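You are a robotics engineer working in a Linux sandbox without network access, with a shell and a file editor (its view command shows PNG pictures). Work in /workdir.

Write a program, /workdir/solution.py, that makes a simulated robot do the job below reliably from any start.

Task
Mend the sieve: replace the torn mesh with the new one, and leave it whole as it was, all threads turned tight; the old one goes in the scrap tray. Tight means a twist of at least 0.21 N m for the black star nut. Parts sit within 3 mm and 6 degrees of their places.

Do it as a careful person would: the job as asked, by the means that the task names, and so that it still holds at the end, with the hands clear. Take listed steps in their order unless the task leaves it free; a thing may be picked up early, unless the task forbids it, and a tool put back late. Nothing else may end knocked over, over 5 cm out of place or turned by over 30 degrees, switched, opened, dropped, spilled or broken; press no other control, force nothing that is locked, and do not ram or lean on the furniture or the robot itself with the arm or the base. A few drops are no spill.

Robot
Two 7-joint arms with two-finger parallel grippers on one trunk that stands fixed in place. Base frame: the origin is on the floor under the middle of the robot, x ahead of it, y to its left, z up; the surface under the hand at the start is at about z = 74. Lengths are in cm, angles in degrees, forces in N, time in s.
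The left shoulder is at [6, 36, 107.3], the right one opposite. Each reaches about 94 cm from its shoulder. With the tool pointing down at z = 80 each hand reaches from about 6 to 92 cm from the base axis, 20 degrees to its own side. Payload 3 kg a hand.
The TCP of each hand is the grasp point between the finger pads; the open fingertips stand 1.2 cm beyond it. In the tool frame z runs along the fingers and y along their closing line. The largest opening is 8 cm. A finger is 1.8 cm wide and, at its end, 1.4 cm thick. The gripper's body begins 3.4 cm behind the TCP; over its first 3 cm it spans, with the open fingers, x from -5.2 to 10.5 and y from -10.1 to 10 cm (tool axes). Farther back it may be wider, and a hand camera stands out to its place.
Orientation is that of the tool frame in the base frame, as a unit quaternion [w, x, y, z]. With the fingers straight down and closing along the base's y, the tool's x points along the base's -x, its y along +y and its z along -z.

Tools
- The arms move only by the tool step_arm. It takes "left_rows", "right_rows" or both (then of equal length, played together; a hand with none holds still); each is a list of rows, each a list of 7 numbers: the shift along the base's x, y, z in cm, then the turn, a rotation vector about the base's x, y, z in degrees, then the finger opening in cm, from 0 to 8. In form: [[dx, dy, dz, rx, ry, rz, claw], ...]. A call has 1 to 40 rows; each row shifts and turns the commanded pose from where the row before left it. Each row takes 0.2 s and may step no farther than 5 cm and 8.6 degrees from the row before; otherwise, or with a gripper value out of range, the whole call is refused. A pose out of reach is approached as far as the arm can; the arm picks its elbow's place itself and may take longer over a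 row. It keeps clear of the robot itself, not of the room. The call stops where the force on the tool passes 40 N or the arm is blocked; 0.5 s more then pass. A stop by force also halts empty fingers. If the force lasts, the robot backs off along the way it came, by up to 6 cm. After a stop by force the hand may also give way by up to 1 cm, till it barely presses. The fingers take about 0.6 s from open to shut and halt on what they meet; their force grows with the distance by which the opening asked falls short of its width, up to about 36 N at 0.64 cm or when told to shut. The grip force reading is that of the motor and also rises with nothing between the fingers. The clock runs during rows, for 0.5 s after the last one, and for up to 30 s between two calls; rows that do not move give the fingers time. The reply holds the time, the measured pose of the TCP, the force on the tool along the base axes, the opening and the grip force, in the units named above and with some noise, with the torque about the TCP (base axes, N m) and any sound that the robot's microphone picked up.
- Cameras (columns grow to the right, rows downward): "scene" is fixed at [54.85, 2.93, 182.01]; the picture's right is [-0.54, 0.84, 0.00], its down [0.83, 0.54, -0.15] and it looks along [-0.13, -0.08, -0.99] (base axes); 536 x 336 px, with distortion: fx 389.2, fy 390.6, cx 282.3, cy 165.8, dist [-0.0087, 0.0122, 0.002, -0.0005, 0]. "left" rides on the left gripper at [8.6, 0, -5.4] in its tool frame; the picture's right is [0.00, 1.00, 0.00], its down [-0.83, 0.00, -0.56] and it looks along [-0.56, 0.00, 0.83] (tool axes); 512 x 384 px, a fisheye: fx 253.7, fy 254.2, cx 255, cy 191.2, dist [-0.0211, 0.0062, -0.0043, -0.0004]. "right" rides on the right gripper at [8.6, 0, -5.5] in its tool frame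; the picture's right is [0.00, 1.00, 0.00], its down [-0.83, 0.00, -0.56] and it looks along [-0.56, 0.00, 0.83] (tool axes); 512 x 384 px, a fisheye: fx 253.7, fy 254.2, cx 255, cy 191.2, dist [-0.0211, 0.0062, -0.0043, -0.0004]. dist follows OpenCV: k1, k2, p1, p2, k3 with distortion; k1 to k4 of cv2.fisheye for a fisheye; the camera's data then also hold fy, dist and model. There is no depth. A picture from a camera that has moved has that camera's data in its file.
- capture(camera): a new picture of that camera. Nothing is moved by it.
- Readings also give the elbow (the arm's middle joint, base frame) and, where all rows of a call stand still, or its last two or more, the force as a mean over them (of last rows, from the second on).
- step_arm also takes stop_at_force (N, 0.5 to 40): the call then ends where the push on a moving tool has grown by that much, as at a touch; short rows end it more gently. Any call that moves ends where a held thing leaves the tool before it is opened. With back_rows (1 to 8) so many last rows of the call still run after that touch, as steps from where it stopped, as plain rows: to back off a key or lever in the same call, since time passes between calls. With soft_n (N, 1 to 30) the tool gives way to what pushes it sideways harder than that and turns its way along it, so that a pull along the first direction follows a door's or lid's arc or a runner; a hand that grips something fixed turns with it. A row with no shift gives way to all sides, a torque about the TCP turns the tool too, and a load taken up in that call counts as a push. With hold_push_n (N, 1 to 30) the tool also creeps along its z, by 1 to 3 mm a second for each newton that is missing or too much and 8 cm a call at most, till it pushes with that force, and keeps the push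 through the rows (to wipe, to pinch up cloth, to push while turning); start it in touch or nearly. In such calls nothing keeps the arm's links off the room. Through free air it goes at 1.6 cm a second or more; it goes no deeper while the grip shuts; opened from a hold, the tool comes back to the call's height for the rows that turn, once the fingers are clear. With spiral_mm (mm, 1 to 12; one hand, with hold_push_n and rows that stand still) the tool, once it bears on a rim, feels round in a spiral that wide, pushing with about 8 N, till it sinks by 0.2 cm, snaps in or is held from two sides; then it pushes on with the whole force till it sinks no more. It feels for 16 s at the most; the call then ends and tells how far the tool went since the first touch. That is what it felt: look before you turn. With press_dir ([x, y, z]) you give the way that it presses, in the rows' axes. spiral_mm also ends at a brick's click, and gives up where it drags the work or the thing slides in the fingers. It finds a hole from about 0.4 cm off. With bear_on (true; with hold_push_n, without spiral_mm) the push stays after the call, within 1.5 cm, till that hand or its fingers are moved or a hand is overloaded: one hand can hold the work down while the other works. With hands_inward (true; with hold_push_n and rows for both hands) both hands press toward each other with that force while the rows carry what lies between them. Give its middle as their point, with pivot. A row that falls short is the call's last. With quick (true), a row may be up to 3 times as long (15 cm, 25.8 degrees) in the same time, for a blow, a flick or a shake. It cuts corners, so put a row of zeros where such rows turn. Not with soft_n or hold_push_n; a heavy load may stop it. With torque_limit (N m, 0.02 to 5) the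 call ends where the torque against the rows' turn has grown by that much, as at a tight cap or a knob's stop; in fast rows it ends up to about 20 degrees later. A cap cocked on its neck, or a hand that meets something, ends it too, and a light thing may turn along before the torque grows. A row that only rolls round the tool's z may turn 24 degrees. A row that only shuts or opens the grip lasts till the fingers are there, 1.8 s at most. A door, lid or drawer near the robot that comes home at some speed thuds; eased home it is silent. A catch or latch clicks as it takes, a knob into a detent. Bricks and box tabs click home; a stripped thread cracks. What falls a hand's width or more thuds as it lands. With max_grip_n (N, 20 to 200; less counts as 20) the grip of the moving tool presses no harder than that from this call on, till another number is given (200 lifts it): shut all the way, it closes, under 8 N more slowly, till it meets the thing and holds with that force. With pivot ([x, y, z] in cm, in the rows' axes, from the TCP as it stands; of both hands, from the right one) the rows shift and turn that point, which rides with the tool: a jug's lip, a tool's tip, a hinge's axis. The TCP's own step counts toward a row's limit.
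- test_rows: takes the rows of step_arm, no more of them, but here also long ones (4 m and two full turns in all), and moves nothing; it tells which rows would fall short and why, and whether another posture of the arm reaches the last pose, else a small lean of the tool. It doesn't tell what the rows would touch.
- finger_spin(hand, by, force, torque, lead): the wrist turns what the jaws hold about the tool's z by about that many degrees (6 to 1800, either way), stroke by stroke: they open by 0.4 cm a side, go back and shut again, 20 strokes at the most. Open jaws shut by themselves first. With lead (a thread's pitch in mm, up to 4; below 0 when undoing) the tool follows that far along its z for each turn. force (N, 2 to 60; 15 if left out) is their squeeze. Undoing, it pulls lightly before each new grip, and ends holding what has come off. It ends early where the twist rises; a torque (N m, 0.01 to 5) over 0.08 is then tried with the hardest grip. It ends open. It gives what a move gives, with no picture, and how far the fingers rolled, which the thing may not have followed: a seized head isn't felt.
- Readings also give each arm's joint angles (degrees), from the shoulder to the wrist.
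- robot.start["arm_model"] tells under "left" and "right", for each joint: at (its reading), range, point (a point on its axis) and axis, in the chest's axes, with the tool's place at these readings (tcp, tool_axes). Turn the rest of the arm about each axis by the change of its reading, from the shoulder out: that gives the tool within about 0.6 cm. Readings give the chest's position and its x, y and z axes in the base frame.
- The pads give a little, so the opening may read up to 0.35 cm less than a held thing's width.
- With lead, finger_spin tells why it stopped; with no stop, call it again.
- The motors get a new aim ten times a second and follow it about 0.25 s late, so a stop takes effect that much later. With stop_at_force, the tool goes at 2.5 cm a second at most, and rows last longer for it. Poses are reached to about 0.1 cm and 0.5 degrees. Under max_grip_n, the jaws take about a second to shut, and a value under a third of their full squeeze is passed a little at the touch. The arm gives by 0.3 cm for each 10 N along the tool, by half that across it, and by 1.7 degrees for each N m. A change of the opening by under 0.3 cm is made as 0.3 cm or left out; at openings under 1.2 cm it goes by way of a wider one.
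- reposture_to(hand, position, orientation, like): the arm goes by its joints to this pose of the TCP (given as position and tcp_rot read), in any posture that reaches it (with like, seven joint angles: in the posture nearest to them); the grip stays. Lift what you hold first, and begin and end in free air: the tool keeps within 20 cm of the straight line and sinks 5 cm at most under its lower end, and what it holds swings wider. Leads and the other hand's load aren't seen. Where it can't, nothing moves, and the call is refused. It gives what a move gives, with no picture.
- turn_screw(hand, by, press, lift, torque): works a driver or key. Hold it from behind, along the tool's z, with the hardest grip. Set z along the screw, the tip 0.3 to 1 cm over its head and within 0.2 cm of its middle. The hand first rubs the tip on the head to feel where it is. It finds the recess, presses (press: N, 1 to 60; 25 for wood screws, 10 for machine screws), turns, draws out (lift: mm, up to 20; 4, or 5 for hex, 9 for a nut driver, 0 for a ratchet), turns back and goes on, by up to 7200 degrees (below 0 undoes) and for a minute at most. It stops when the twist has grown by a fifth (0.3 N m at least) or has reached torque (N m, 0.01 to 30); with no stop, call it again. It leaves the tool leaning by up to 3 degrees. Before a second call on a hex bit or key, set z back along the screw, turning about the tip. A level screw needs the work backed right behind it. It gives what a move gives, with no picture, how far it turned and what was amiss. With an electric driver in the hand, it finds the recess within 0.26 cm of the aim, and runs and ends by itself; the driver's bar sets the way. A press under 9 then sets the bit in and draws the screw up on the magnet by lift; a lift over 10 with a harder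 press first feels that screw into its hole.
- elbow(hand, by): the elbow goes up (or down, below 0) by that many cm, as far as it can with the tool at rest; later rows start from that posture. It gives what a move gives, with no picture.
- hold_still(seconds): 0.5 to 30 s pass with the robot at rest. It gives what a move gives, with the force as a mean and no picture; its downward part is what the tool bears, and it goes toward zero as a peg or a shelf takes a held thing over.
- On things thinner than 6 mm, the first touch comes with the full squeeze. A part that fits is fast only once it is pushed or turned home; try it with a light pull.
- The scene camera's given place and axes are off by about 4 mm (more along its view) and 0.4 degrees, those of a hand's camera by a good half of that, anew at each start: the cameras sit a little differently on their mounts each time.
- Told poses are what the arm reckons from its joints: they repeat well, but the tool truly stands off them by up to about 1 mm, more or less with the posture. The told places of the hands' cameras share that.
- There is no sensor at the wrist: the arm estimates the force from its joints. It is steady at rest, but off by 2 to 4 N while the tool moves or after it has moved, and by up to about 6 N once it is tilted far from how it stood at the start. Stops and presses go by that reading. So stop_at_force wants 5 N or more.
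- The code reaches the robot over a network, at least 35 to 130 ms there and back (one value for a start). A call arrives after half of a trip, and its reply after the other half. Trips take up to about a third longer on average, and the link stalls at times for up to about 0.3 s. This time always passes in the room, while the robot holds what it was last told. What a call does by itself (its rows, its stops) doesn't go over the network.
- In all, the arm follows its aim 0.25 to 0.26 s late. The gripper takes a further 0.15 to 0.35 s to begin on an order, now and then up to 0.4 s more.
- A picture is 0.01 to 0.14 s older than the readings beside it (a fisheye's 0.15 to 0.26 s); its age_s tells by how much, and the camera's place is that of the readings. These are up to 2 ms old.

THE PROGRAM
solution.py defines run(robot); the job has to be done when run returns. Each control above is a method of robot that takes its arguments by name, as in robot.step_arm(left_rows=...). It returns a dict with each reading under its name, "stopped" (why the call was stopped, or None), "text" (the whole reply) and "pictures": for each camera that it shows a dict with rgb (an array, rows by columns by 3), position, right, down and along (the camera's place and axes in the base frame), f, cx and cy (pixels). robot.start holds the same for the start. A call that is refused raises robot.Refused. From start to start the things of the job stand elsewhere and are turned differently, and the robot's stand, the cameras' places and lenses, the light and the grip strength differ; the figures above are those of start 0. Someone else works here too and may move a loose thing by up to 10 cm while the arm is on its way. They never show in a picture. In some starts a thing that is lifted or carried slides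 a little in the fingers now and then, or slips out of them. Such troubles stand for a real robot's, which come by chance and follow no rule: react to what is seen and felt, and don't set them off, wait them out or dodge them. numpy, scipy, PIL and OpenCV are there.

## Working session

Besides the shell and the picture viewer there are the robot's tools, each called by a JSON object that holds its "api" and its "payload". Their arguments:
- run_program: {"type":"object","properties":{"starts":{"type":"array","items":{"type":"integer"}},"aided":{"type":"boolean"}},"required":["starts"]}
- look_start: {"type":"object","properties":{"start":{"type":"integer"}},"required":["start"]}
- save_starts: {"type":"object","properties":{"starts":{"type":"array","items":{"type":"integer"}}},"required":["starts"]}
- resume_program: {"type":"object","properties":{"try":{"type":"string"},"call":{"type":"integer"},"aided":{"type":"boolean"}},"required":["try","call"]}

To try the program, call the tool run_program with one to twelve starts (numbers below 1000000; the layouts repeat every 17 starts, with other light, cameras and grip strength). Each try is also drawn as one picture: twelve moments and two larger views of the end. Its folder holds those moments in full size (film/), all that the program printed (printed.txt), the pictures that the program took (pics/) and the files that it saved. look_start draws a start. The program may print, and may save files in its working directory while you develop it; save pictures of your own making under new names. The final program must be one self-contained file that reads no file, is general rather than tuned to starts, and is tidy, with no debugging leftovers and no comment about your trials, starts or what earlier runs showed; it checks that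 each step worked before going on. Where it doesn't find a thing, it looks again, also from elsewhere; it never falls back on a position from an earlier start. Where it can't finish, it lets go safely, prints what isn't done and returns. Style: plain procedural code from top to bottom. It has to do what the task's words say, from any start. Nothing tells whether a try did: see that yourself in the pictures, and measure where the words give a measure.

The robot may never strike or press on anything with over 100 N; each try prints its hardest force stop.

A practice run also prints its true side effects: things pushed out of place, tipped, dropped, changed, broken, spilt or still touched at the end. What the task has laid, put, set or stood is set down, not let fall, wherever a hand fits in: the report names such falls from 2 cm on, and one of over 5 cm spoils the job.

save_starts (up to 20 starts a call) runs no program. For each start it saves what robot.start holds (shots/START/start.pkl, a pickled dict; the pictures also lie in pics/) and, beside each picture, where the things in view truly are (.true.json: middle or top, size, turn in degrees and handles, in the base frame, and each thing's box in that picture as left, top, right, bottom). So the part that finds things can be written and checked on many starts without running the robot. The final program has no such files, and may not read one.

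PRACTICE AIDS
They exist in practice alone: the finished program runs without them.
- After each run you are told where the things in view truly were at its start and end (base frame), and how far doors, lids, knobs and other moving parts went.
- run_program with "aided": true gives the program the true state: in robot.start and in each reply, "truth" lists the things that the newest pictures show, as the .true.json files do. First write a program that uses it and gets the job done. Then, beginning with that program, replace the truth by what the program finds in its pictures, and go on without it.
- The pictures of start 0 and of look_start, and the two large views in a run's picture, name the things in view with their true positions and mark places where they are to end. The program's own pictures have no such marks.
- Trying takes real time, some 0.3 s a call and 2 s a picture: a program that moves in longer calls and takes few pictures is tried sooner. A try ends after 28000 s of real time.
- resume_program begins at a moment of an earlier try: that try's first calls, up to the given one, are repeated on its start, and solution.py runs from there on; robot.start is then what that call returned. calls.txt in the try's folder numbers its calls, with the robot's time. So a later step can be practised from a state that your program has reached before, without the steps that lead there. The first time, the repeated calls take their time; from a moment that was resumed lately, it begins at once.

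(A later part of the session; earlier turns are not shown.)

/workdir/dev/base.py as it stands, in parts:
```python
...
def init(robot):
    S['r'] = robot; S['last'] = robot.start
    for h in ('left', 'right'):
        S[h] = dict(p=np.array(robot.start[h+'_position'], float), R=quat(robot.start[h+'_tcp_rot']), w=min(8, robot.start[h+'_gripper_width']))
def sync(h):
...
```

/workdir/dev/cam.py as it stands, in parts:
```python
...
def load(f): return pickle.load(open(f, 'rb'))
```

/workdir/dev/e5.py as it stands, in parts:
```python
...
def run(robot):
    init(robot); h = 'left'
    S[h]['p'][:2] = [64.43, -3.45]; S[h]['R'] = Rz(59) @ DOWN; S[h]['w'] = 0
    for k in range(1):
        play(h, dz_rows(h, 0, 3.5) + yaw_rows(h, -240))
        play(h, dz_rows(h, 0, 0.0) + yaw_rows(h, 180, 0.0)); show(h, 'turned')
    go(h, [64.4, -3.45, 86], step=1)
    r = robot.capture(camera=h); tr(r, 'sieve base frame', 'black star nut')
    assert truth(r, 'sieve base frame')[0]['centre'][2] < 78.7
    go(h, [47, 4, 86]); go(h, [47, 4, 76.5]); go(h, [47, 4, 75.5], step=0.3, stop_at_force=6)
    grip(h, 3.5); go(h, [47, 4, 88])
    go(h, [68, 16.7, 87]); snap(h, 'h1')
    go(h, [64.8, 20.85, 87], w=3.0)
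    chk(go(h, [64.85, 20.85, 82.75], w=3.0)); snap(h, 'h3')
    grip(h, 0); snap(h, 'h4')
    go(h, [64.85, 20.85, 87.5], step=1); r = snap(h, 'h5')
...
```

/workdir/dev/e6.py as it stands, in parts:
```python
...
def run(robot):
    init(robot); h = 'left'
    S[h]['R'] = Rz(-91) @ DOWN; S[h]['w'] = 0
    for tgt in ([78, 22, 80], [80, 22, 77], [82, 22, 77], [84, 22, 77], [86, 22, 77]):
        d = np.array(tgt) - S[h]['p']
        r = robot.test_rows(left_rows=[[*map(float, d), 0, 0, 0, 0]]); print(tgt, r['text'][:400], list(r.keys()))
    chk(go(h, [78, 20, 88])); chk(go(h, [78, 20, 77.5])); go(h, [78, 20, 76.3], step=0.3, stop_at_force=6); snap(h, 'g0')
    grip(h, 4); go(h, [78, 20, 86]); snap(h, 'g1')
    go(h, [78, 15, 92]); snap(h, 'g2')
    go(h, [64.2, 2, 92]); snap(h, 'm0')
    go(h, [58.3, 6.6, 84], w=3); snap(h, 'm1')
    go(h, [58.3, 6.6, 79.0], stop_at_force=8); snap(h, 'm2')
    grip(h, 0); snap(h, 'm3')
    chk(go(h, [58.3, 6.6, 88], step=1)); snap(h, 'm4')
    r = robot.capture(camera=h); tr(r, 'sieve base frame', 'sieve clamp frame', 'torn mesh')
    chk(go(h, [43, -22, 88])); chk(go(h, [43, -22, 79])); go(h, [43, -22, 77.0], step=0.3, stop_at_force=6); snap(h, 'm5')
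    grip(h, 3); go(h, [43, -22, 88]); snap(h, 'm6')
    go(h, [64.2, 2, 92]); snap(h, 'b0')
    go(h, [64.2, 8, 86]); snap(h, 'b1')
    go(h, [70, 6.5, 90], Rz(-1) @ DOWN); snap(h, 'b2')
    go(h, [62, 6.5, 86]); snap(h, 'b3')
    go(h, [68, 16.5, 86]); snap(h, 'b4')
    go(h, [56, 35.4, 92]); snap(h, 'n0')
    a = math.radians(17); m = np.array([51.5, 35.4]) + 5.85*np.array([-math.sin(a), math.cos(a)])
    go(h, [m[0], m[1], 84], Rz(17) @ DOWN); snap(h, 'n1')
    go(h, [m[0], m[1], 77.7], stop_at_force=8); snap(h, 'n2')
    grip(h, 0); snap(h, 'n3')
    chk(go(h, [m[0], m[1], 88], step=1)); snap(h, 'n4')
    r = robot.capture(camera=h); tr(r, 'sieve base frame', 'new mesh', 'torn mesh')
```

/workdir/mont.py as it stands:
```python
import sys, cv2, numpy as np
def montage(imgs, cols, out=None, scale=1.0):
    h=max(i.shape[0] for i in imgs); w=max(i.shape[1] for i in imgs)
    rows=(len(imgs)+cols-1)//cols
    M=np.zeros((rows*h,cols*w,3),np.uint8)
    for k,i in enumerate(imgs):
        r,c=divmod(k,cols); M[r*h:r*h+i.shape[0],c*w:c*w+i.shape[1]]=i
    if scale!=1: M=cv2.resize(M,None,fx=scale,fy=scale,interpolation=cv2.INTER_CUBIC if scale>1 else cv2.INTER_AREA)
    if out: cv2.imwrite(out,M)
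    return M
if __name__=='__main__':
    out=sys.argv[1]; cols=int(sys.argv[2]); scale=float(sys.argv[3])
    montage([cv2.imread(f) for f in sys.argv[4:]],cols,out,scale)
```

View /workdir/view/a.png

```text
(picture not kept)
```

View /workdir/view/b.png

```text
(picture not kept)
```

```bash
cd /workdir; cat > /tmp/a.py <<'EOF'
import sys; sys.path[:0]=['/workdir','/workdir/dev']
from cam import *; from mont import montage
def crop(f,x0,y0,x1,y1,s,g=1.7):
    p=load(f); p=p['pictures']['left'] if 'pictures' in p else p
    im=p['rgb'][y0:y1,x0:x1,::-1]; im=(255*(im/255.)**(1/g)).astype(np.uint8)
    return cv2.resize(im,None,fx=s,fy=s,interpolation=cv2.INTER_CUBIC)
ims=[crop('runs/002_start0/v2.pkl',60,240,190,370,4),crop('runs/006_start0/h7.pkl',150,240,280,370,4),crop('runs/005_start0/nut_up.pkl',187,230,317,360,4),
crop('runs/005_start0/nut_table.pkl',183,65,313,195,4),crop('runs/006_start0/h7.pkl',175,70,325,200,3.46),crop('runs/006_start0/h5.pkl',105,185,285,345,2.88),
crop('runs/007_start0/m2.pkl',0,60,100,160,5.2),crop('runs/006_start0/h7.pkl',140,160,240,260,5.2),crop('runs/007_start0/b4.pkl',200,100,300,200,5.2)]
montage(ims,3,'view/a.png')
EOF
python3 /tmp/a.py
```

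```text
(no output)
```

View /workdir/view/a.png

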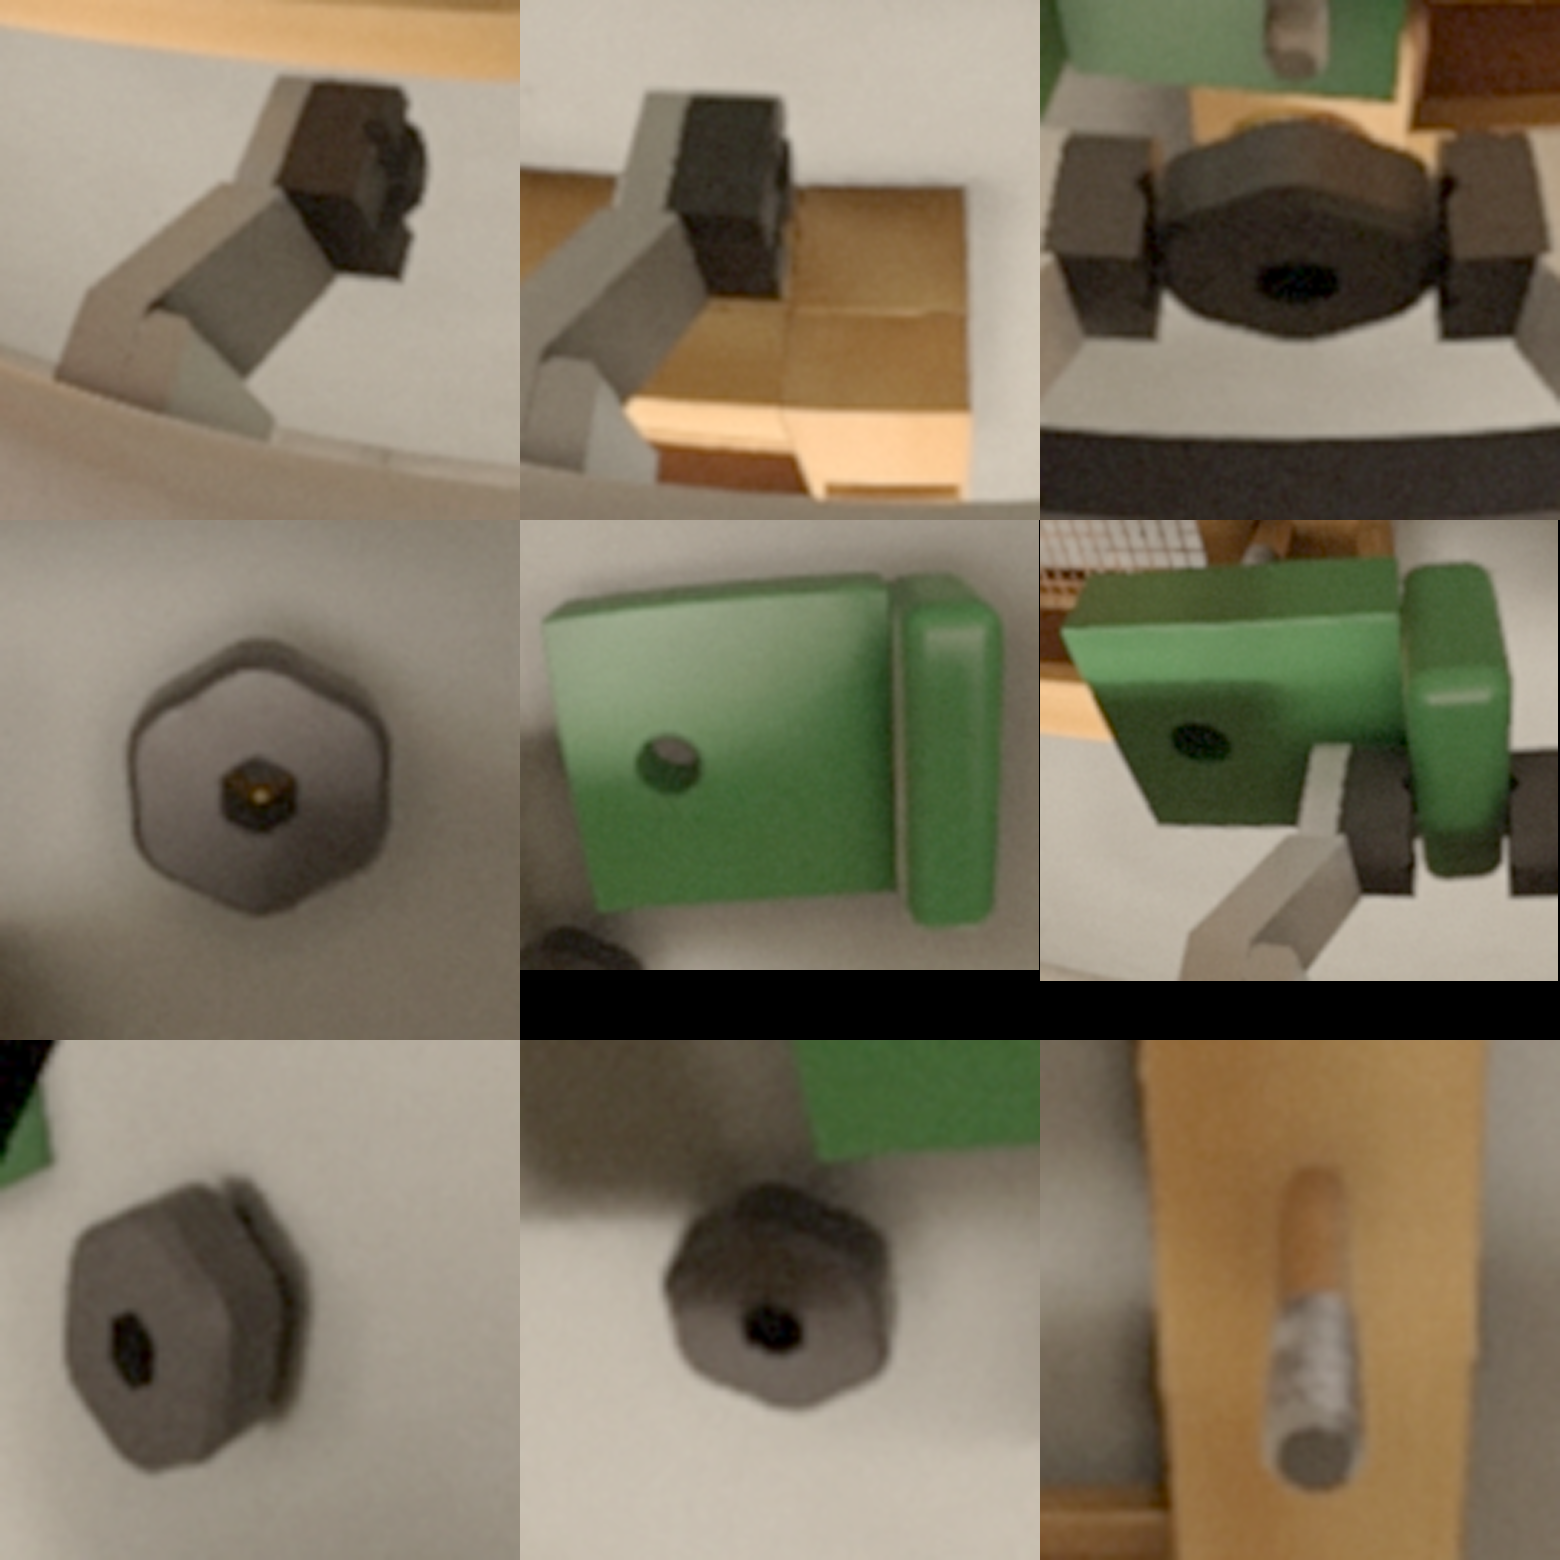

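```bash
cd /workdir; cat > dev/v0.py <<'EOF'
import math
import cv2
import numpy as np
from scipy.spatial.transform import Rotation

X, Y, Z = np.eye(3)

def pose(x=0.0, y=0.0, z=0.0, yaw=0.0):
    c, s = math.cos(math.radians(yaw)), math.sin(math.radians(yaw))
    return np.array([[c, -s, 0, x], [s, c, 0, y], [0, 0, 1, z], [0, 0, 0, 1.0]])
def turn(axis, degrees):
    T = np.eye(4); T[:3, :3] = Rotation.from_rotvec(np.radians(degrees) * np.asarray(axis, float)).as_matrix(); return T
def nudged(T, d):
    D = np.eye(4); D[:3, :3] = Rotation.from_rotvec(np.radians(d[3:])).as_matrix(); D[:3, 3] = d[:3]
    return T @ D
inv = np.linalg.inv
def gap(A, B):
    D = inv(A) @ B
    return np.r_[D[:3, 3], Rotation.from_matrix(D[:3, :3]).as_rotvec(degrees=True)]
def carry(T, P): return np.asarray(P, float) @ T[:3, :3].T + T[:3, 3]
def yaw_of(T): return math.degrees(math.atan2(T[1, 0], T[0, 0]))

def edge(a, b, n1, n2, step, radius=0.0, n=None):
    a, b = np.array(a, float), np.array(b, float)
    length = np.linalg.norm(b - a)
    n = max(1, int(length / step))
    return [[*(a + (b - a) * (i + 0.5) / n), *((b - a) / length), *n1, *n2, radius] for i in range(n)]
def prism(outline, z0, z1, step, hole=False, smooth=False, top=True, foot=True, sides=True):
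    pts = np.array(outline, float); d = np.roll(pts, -1, 0) - pts
    normals = np.c_[d[:, 1], -d[:, 0], 0 * d[:, 0]] / np.linalg.norm(d, axis=1)[:, None] * (-1 if hole else 1)
    rows = []
    for i, p in enumerate(pts):
        q = p + d[i]
        if top: rows += edge([*p, z1], [*q, z1], Z, normals[i], step)
        if foot: rows += edge([*p, z0], [*q, z0], -Z, normals[i], step)
        if sides and not hole: rows += edge([*p, z0], [*p, z1], normals[i - 1], normals[i], step, 1e-4 * smooth)
    return rows
def rect(x0, x1, y0, y1): return [(x0, y0), (x1, y0), (x1, y1), (x0, y1)]
def ring(x, r, n=20, lobe=0.0):
    a = np.arange(n) * 2 * np.pi / n; r = r - lobe * np.cos(6 * a)
    return np.c_[x + r * np.cos(a), r * np.sin(a)]
def rounded_box(box, r, step):
    lo, hi = np.array(box[::2]) + r, np.array(box[1::2]) - r
    rows = []
    for k in range(3):
        i, j = (k + 1) % 3, (k + 2) % 3
        for si in (-1, 1):
            for sj in (-1, 1):
                a = lo.copy(); a[i] = hi[i] if si > 0 else lo[i]; a[j] = hi[j] if sj > 0 else lo[j]
                b = a.copy(); b[k] = hi[k]
                if hi[k] - lo[k] > 0.05: rows += edge(a, b, si * np.eye(3)[i], sj * np.eye(3)[j], step, r)
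    return rows
def walls(x, y, xi, yi, z0, z1):
    return [(-x, -xi, -y, y, z0, z1), (xi, x, -y, y, z0, z1), (-x, x, -y, -yi, z0, z1), (-x, x, yi, y, z0, z1)]
def shape(rows, boxes):
    b = np.array(boxes, float).reshape(-1, 3, 2)
    return dict(rows=np.array(rows), lo=b[:, :, 0] + 0.04, hi=b[:, :, 1] - 0.04)

def make_view(p, fix=np.zeros(6)):
    T = np.eye(4); A = np.c_[p['right'], p['down'], p['along']]
    T[:3, :3] = Rotation.from_matrix(A).as_matrix(); T[:3, 3] = p['position']
    rgb = np.asarray(p['rgb'], np.float32)
    r, g, b = cv2.split(rgb)
    mix = cv2.GaussianBlur(cv2.merge([(r + g + b) / 3, 0.8 * (r - g), 0.8 * (g - b)]), (0, 0), 0.6)
    light = cv2.GaussianBlur(mix[..., 0], (0, 0), 2.0)
    return dict(told=T, T=nudged(T, fix), rgb=rgb, f=np.array([p['f'], p['fy']]), c=np.array([p['cx'], p['cy']]), k=np.array(p['dist']), fisheye=p['model'] == 'fisheye',
                gx=cv2.Sobel(mix, -1, 1, 0, scale=1 / 8), gy=cv2.Sobel(mix, -1, 0, 1, scale=1 / 8), light=light, blockers=[])
def project(view, P, T=None):
    T = view['T'] if T is None else T
    c = (P - T[:3, 3]) @ T[:3, :3]; k = view['k']
    if view['fisheye']:
        r = np.hypot(c[..., 0], c[..., 1]) + 1e-9
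        th = np.minimum(np.arctan2(r, c[..., 2]), 1.5); t2 = th * th
        xy = c[..., :2] * (th * (1 + t2 * (k[0] + t2 * (k[1] + t2 * (k[2] + t2 * k[3])))) / r)[..., None]
    else:
        x, y = c[..., 0] / c[..., 2], c[..., 1] / c[..., 2]
        r2 = x * x + y * y; g = 1 + r2 * (k[0] + r2 * (k[1] + r2 * k[4]))
        xy = np.stack([x * g + 2 * k[2] * x * y + k[3] * (r2 + 2 * x * x), y * g + k[2] * (r2 + 2 * y * y) + 2 * k[3] * x * y], -1)
    return xy * view['f'] + view['c']
def in_picture(view, uv, margin=4):
    h, w = view['light'].shape
    ok = (uv[..., 0] > margin) & (uv[..., 0] < w - 1 - margin) & (uv[..., 1] > margin) & (uv[..., 1] < h - 1 - margin)
    if view['fisheye']:
        du = uv[..., 0] - view['c'][0]; dv = uv[..., 1] - view['c'][1]
        ok &= np.hypot(du, dv) < 262 - margin
        ok &= dv < 165 - 0.00088 * du * du
    return ok
def hidden(eye, P, blockers):
    out = np.zeros(len(P), bool)
    for sh, T in blockers:
        I = inv(T); e = carry(I, eye); d = carry(I, P) - e
        d = np.where(abs(d) < 1e-9, 1e-9, d)[:, None]
        a, b = (sh['lo'] - e) / d, (sh['hi'] - e) / d
        near, far = np.minimum(a, b).max(2), np.maximum(a, b).min(2)
        out |= ((near < far) & (near < 1) & (near > 0)).any(1)
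    return out
def outline(view, sh, T, others=()):
    """visible edge points in the thing's own axes"""
    rows = sh['rows']; P, t, n1, n2, r = rows[:, :3], rows[:, 3:6], rows[:, 6:9], rows[:, 9:12], rows[:, 12]
    eye = view['T'][:3, 3]
    ray = carry(inv(T), eye) - P; ray /= np.linalg.norm(ray, axis=1)[:, None]
    a, b = (ray * n1).sum(1), (ray * n2).sum(1)
    keep = np.where(r > 0, a * b < 0, np.maximum(a, b) > 0.02) & (abs((ray * t).sum(1)) < 0.96)
    n = np.cross(t, ray); n *= (np.sign((n * (n1 + n2)).sum(1)) / (np.linalg.norm(n, axis=1) + 1e-9))[:, None]
    P = P + r[:, None] * n
    keep &= in_picture(view, project(view, carry(T, P)))
    idx = np.flatnonzero(keep)
    lifted = P[idx] + 0.3 * r[idx, None] * n[idx]
    idx = idx[~hidden(eye, carry(T, lifted), [(sh, T), *others, *view['blockers']])]
    return P[idx], t[idx], idx
def sample(img, uv):
    uv = uv.astype(np.float32); s = uv.shape[:-1]
    out = cv2.remap(img, uv.reshape(s[0], -1, 2), None, cv2.INTER_LINEAR, borderMode=cv2.BORDER_REPLICATE)
    return out.reshape(s + img.shape[2:])
def find_edges(view, W, t, reach):
    uv = project(view, W); along = project(view, W + 0.02 * t) - uv
    along /= np.linalg.norm(along, axis=1)[:, None] + 1e-9
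    normal = np.c_[-along[:, 1], along[:, 0]]
    s = np.arange(-reach - 1, reach + 1.01, 0.5)
    at = uv[:, None, None] + s[None, :, None, None] * normal[:, None, None] + np.array([-1.5, 0, 1.5])[None, None, :, None] * along[:, None, None]
    gx, gy = sample(view['gx'], at).mean(2), sample(view['gy'], at).mean(2)
    across = np.linalg.norm(gx * normal[:, None, :1] + gy * normal[:, None, 1:], axis=2)
    askew = np.linalg.norm(gx * along[:, None, :1] + gy * along[:, None, 1:], axis=2)
    floor = 1.0 + 0.012 * sample(view['light'], at[:, :, 1])
    mid = across[:, 2:-2]
    peak = (mid >= across[:, 1:-3]) & (mid > across[:, 3:-1])
    strength = np.clip((across - askew) / floor - 0.7, 0, None)[:, 2:-2]
    strength = strength / (strength + 1.0) * peak
    rank = strength * np.exp(-0.5 * (s[2:-2] / (0.8 * reach)) ** 2)
    j = rank.argmax(1); i = np.arange(len(j))
    l, m, r = across[i, j], across[i, j + 2], across[i, j + 4]
    off = s[j + 2] + np.clip(0.5 * (l - r) / np.minimum(l - 2 * m + r, -1e-6), -0.5, 0.5)
    return uv + off[:, None] * normal, normal, strength[i, j], off
def solve(residuals, n, prior, x0=None, scale=1.0, steps=3):
    """robust Gauss-Newton"""
    x = np.zeros(n) if x0 is None else x0.copy()
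    r, w = residuals(x)
    J = np.array([(residuals(x + 0.01 * e)[0] - r) / 0.01 for e in np.eye(n)]).T
    mean, sigma = prior; x1 = x.copy()
    for _ in range(steps):
        rr = r + J @ (x - x1)
        ww = w / (1 + (rr / scale) ** 2) ** 2 / 4.0
        H = J.T @ (J * ww[:, None]) + np.diag(1 / sigma ** 2)
        x = x - np.linalg.solve(H, J.T @ (ww * rr) + (x - mean) / sigma ** 2)
    return x
def fit(view, sh, T, sigma, others=(), reaches=(6, 4, 3, 2, 2), T0=None):
    T0 = T if T0 is None else T0; x = gap(T0, T); sigma = np.array(sigma, float)
    for reach in reaches:
        P, t, _ = outline(view, sh, T, others)
        if len(P) < 10: return T, 0.0, 0
        q, normal, w, off = find_edges(view, carry(T, P), t @ T[:3, :3].T, reach)
        x = solve(lambda x: (((project(view, carry(nudged(T0, x), P)) - q) * normal).sum(1), w), 6, (0, sigma), x, reach / 2, 4)
        T = nudged(T0, x)
    r = ((project(view, carry(T, P)) - q) * normal).sum(1)
    return T, float(np.mean(np.minimum(1, 1.5 * w) * np.exp(-0.5 * (r / 0.8) ** 2))), len(P)
EOF
cat > dev/dims.py <<'EOF'
import sys, pickle, copy; sys.path[:0]=['/workdir','/workdir/dev']
from v0 import *
from mont import montage
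D=dict(bi=8.3,bj=6.2,bh=3.5,lj=5.4,lz=2.0,lz0=1.5,sr=0.38,su=10.1,sz=9.2,ci=8.3,cj=6.2,ch=2.4,cl=5.4,clz=1.5,r0=2.6,r1=3.1,ru0=8.5,ru1=11.8,rz=2.9,hr=0.55,
 mx=8.05,my=5.95,mt=0.3,mh=3.0,p0=-1.6,p1=3.4,pw=2.4,ph=1.4,b0=3.4,b1=4.8,bw=2.5,bz=2.8,br=0.25,ho=0.5,nr=1.42,nl=0.08,nz0=0.6,nz1=1.6,nh=0.42,nt=0.05,nb=0.9,
 fx=0.9,fy0=0.1,fy1=1.0,fy2=1.4,fz0=-1.0,fz1=1.2)
def shapes(D):
    g=type('o',(),D); S={}
    rows=prism(rect(-12,12,-8,8),0,g.bh,0.41)+prism(rect(-g.bi,g.bi,-g.bj,g.bj),0,g.bh,0.47,hole=True,foot=False)
    for s in (-1,1):
        rows+=rounded_box((s*g.su-g.sr,s*g.su+g.sr,-g.sr,g.sr,g.bh+2.6,g.sz),g.sr,0.27)
        rows+=prism(ring(s*g.su,g.sr-0.04,12),0,g.sz,1,foot=False,sides=False)
        rows+=edge((-7.7,s*g.lj,g.lz),(7.7,s*g.lj,g.lz),Z,-s*Y,0.47)
    S['base']=shape(rows,walls(12,8,g.bi,g.bj,0,g.bh)+[(s*g.su-0.4,s*g.su+0.4,-0.4,0.4,0,g.sz) for s in (-1,1)])
    rows=prism(rect(-12,12,-8,8),0,g.ch,0.41)+prism(rect(-g.ci,g.ci,-g.cl,g.cl),g.clz,g.ch,0.47,hole=True,foot=False)
    boxes=walls(12,8,g.ci,g.cj,0,g.ch)+walls(12,8,g.ci,g.cl,g.clz,g.ch)[2:]
    for s in (-1,1):
        rows+=prism(ring(s*g.su,g.hr,16),0,g.ch,1,hole=True,foot=False)
        for q in (-1,1):
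            b=(*sorted((s*g.ru0,s*g.ru1)),*sorted((q*g.r0,q*g.r1)),g.ch,g.rz)
            rows+=prism(rect(*b[:4]),g.ch,g.rz,0.37,sides=False,foot=False); boxes.append(b)
    S['clamp']=shape(rows,boxes)
    rows=prism(rect(-g.mx,g.mx,-g.my,g.my),0,g.mh,0.43)+prism(rect(-g.mx+g.mt,g.mx-g.mt,-g.my+g.mt,g.my-g.mt),0,g.mh,0.43,hole=True,foot=False)
    S['mesh']=shape(rows,walls(g.mx,g.my,g.mx-g.mt,g.my-g.mt,0,g.mh))
    bar=(g.b0,g.b1,-g.bw,g.bw,0,g.bz)
    rows=prism(rect(g.p0,g.p1,-g.pw,g.pw),0,g.ph,0.21)+rounded_box(bar,g.br,0.21)+prism(ring(0,g.ho,16),0,g.ph,1,hole=True,foot=False)
    S['handle']=shape(rows,[(g.p0,g.p1,-g.pw,g.pw,0,g.ph),bar])
    rows=prism(ring(0,g.nr,36,g.nl),g.nz0,g.nz1,0.3,smooth=True,top=False)+prism(ring(0,g.nr-g.nt,36,g.nl),g.nz0,g.nz1,0.3,foot=False,sides=False)+prism(ring(0,g.nh,16),0,g.nz1,1,hole=True,foot=False)
    S['nut']=shape(rows,[(-0.95,0.95,-0.95,0.95,g.nz0,g.nz1),(-1.25,1.25,-0.5,0.5,g.nz0,g.nz1),(-0.5,0.5,-1.25,1.25,g.nz0,g.nz1)])
    return S
def fingers(D,w):
    g=type('o',(),D); rows=[]; boxes=[]
    for s in (-1,1):
        y=sorted((s*(w/2+g.fy0),s*(w/2+g.fy1))); rows+=prism(rect(-g.fx,g.fx,*y),g.fz0,g.fz1,0.17); boxes.append((-g.fx,g.fx,*y,g.fz0,g.fz1))
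        y=sorted((s*(w/2+g.fy1),s*(w/2+g.fy2))); rows+=prism(rect(-g.fx,g.fx,*y),g.fz0,g.fz1,0.17,foot=False); boxes.append((-g.fx,g.fx,*y,-1.6,g.fz1))
    return shape(rows,boxes)
def gripblock(w):
    boxes=[]
    for s in (-1,1):
        boxes+=[(-1.0,1.0,*sorted((s*(w/2-0.1),s*(w/2+1.55))),-1.2,1.35),(-1.2,1.2,*sorted((s*(w/2+0.5),s*(w/2+3.0))),-4,-0.6)]
    return shape([[0]*13],boxes)
MOUNT=np.eye(4); a=math.radians(34.3); MOUNT[:3,:3]=np.c_[[0,1,0],[-math.cos(a),0,-math.sin(a)],[-math.sin(a),0,math.cos(a)]]; MOUNT[:3,3]=[8.6,0,-5.45]
def draw(view,items,s=2,gain=1.3):
    im=cv2.resize((255*(view['rgb'][:,:,::-1]/255)**(1/gain)).astype(np.uint8),None,fx=s,fy=s,interpolation=cv2.INTER_CUBIC)
    for k,(sh,T) in enumerate(items):
        P,t,_=outline(view,sh,T,items[:k]+items[k+1:])
        if not len(P): continue
        q,n,w,off=find_edges(view,carry(T,P),t@T[:3,:3].T,2)
        for uv,ww,o in zip(project(view,carry(T,P)),w,off):
            c=(255,255,0) if ww>0.15 and abs(o)<1 else (255,0,255)
            cv2.circle(im,(int((uv[0]+.5)*s*8-4),int((uv[1]+.5)*s*8-4)),8,c,-1,cv2.LINE_AA,3)
    return im
def things(p):
    t=p['truth']; t=t['things'] if isinstance(t,dict) else t; out=[]
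    for x in t:
        if 'centre' not in x or x['tilt']>2: continue
        c=x['centre']; T=pose(c[0],c[1],x['foot_top_z'][0],x['yaw'])
        k={'sieve base frame':'base','sieve clamp frame':'clamp','torn mesh':'mesh','new mesh':'mesh','green sieve handle':'handle','black star nut':'nut'}.get(x['name'])
        if k=='handle': T=T@pose(-1.6)
        if k: out.append([k,T])
    return out
W={'002':8.02,'005':2.9,'006':3.0,'007':3.0}
FILES={'002':'v0 v1 v2 v3 v4 v5 v6 v7 v8 v9','005':'nut_on nut_up nut_table','006':'h1 h3 h4 h5 h7 f1 f2 f3 f4 f5 f6 f7:4 f8:4 f9:2.6 f11:2.6','007':'g1:4 g2:4 m0:4 m1 m2 m3:0.23 m4:0.23 b0 b2 b3 b4 n0 n1 n2 n4:0.27'}
def data():
    out=[]
    for r,fs in FILES.items():
        for f in fs.split():
            f,*w=f.split(':'); w=float(w[0]) if w else W[r]
            if f in('h4','h5'): w=1.37
            if f=='nut_table': w=3.5
            p=pickle.load(open(f'/workdir/runs/{r}_start0/{f}.pkl','rb')); v=make_view(p); v['name']=r+f; v['w']=w
            v['tool']=v['told']@inv(MOUNT); v['blockers']=[(gripblock(w),v['tool'])]; v['things']=things(p); out.append(v)
    return out
if __name__=='__main__':
    S=shapes(D); ims=[]
    for v in data():
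        if v['name'] not in sys.argv[1:]: continue
        its=[(S[k],T) for k,T in v['things']]
        for i,(k,T) in enumerate(v['things']):
            T2,sc,n=fit(v,S[k],T,[.3,.3,.3,.5,.5,1],its[:i]+its[i+1:]); print(v['name'],k,np.round(gap(T,T2),2),round(sc,2),n); its[i]=(S[k],T2)
        ims.append(draw(v,its,1.6))
    montage(ims,2,'/workdir/view/a.png')
EOF
python3 dev/dims.py 002v2 006f5 006h7 007b3 007n1 007g1
```

```text
002v2 base [-0.07 -0.07 -0.05  0.02  0.05 -0.46] 0.52 43
002v2 mesh [-0.27  0.22 -0.1  -0.08 -0.03  0.07] 0.64 56
002v2 clamp [ 0.22 -0.25 -0.01  0.08  0.1  -0.09] 0.47 216
002v2 handle [-0.26  0.06 -0.05 -0.01 -0.   -0.24] 0.49 148
002v2 handle [-0.21  0.36  0.03  0.03  0.   -0.06] 0.56 58
002v2 nut [ 0.18  0.08  0.25  0.02  0.01 -0.02] 0.4 71
002v2 nut [ 0. -0.  0.  0.  0.  0.] 0.0 0
002v2 mesh [-0.09 -0.02  0.14 -0.01 -0.11 -0.16] 0.85 100
006h7 base [ 0.1   0.37  0.13 -0.07 -0.    0.83] 0.94 62
006h7 mesh [-0.12  0.28 -0.15  0.12 -0.25  0.67] 0.7 291
006h7 clamp [ 0.15  0.07  0.1   0.04 -0.12  0.66] 0.68 124
006h7 handle [-0.18 -0.03  0.22  0.03 -0.05 -0.05] 0.44 172
006h7 nut [-0.17 -0.35 -0.01  0.06 -0.03  0.  ] 0.64 75
006h7 nut [ 0.1  -0.29  0.11 -0.01  0.03  0.03] 0.65 80
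006h7 mesh [0. 0. 0. 0. 0. 0.] 0.0 0
006f5 base [ 0.08  0.13  0.18  0.08 -0.01 -0.07] 0.32 120
006f5 mesh [-0.  0.  0.  0.  0. -0.] 0.0 0
006f5 clamp [ 0.27  0.41 -0.19  0.03 -0.33  0.48] 0.73 334
006f5 handle [ 0. -0.  0.  0.  0.  0.] 0.0 0
006f5 handle [0. 0. 0. 0. 0. 0.] 0.0 0
006f5 nut [0. 0. 0. 0. 0. 0.] 0.0 0
006f5 nut [0. 0. 0. 0. 0. 0.] 0.0 0
006f5 mesh [ 0.09  0.06  0.07  0.08 -0.14  0.34] 0.74 136
007g1 base [ 0.41 -0.2  -0.47 -0.13 -0.    0.47] 0.8 235
007g1 mesh [-0.  0.  0.  0.  0. -0.] 0.0 0
007g1 clamp [ 0.26 -0.15 -0.51 -0.08  0.14  0.32] 0.79 357
007g1 handle [0. 0. 0. 0. 0. 0.] 0.0 0
007g1 handle [ 0.22  0.13 -0.21 -0.06  0.06  0.06] 0.73 194
007g1 nut [-0.13 -0.18 -0.23  0.03  0.01 -0.  ] 0.61 76
007g1 nut [-0.04 -0.15 -0.22  0.04  0.01 -0.01] 0.47 75
007g1 mesh [ 0.12  0.13 -0.22  0.05  0.1   0.39] 0.56 130
007b3 base [ 0.08  0.39 -0.32  0.1   0.02  0.2 ] 0.78 446
007b3 mesh [-0.08  0.14 -0.11 -0.04 -0.03 -0.04] 0.74 19
007b3 clamp [ 0.08  0.24 -0.22 -0.01 -0.06  0.1 ] 0.82 357
007b3 handle [0. 0. 0. 0. 0. 0.] 0.0 0
007b3 handle [0. 0. 0. 0. 0. 0.] 0.0 0
007b3 nut [0. 0. 0. 0. 0. 0.] 0.0 0
007b3 nut [0. 0. 0. 0. 0. 0.] 0.0 0
007b3 mesh [-0.1   0.15  0.02  0.13 -0.32 -0.1 ] 0.58 131
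007n1 base [-0.17  0.46  0.06 -0.22 -0.19 -0.44] 0.82 146
007n1 mesh [-0.13  0.08 -0.1   0.09 -0.09  0.65] 0.49 266
007n1 clamp [-0.24  0.32  0.08 -0.13 -0.01  0.32] 0.79 246
007n1 handle [0. 0. 0. 0. 0. 0.] 0.0 0
007n1 handle [0. 0. 0. 0. 0. 0.] 0.0 0
007n1 nut [0. 0. 0. 0. 0. 0.] 0.0 0
007n1 nut [0. 0. 0. 0. 0. 0.] 0.0 0
007n1 mesh [0. 0. 0. 0. 0. 0.] 0.0 0
```

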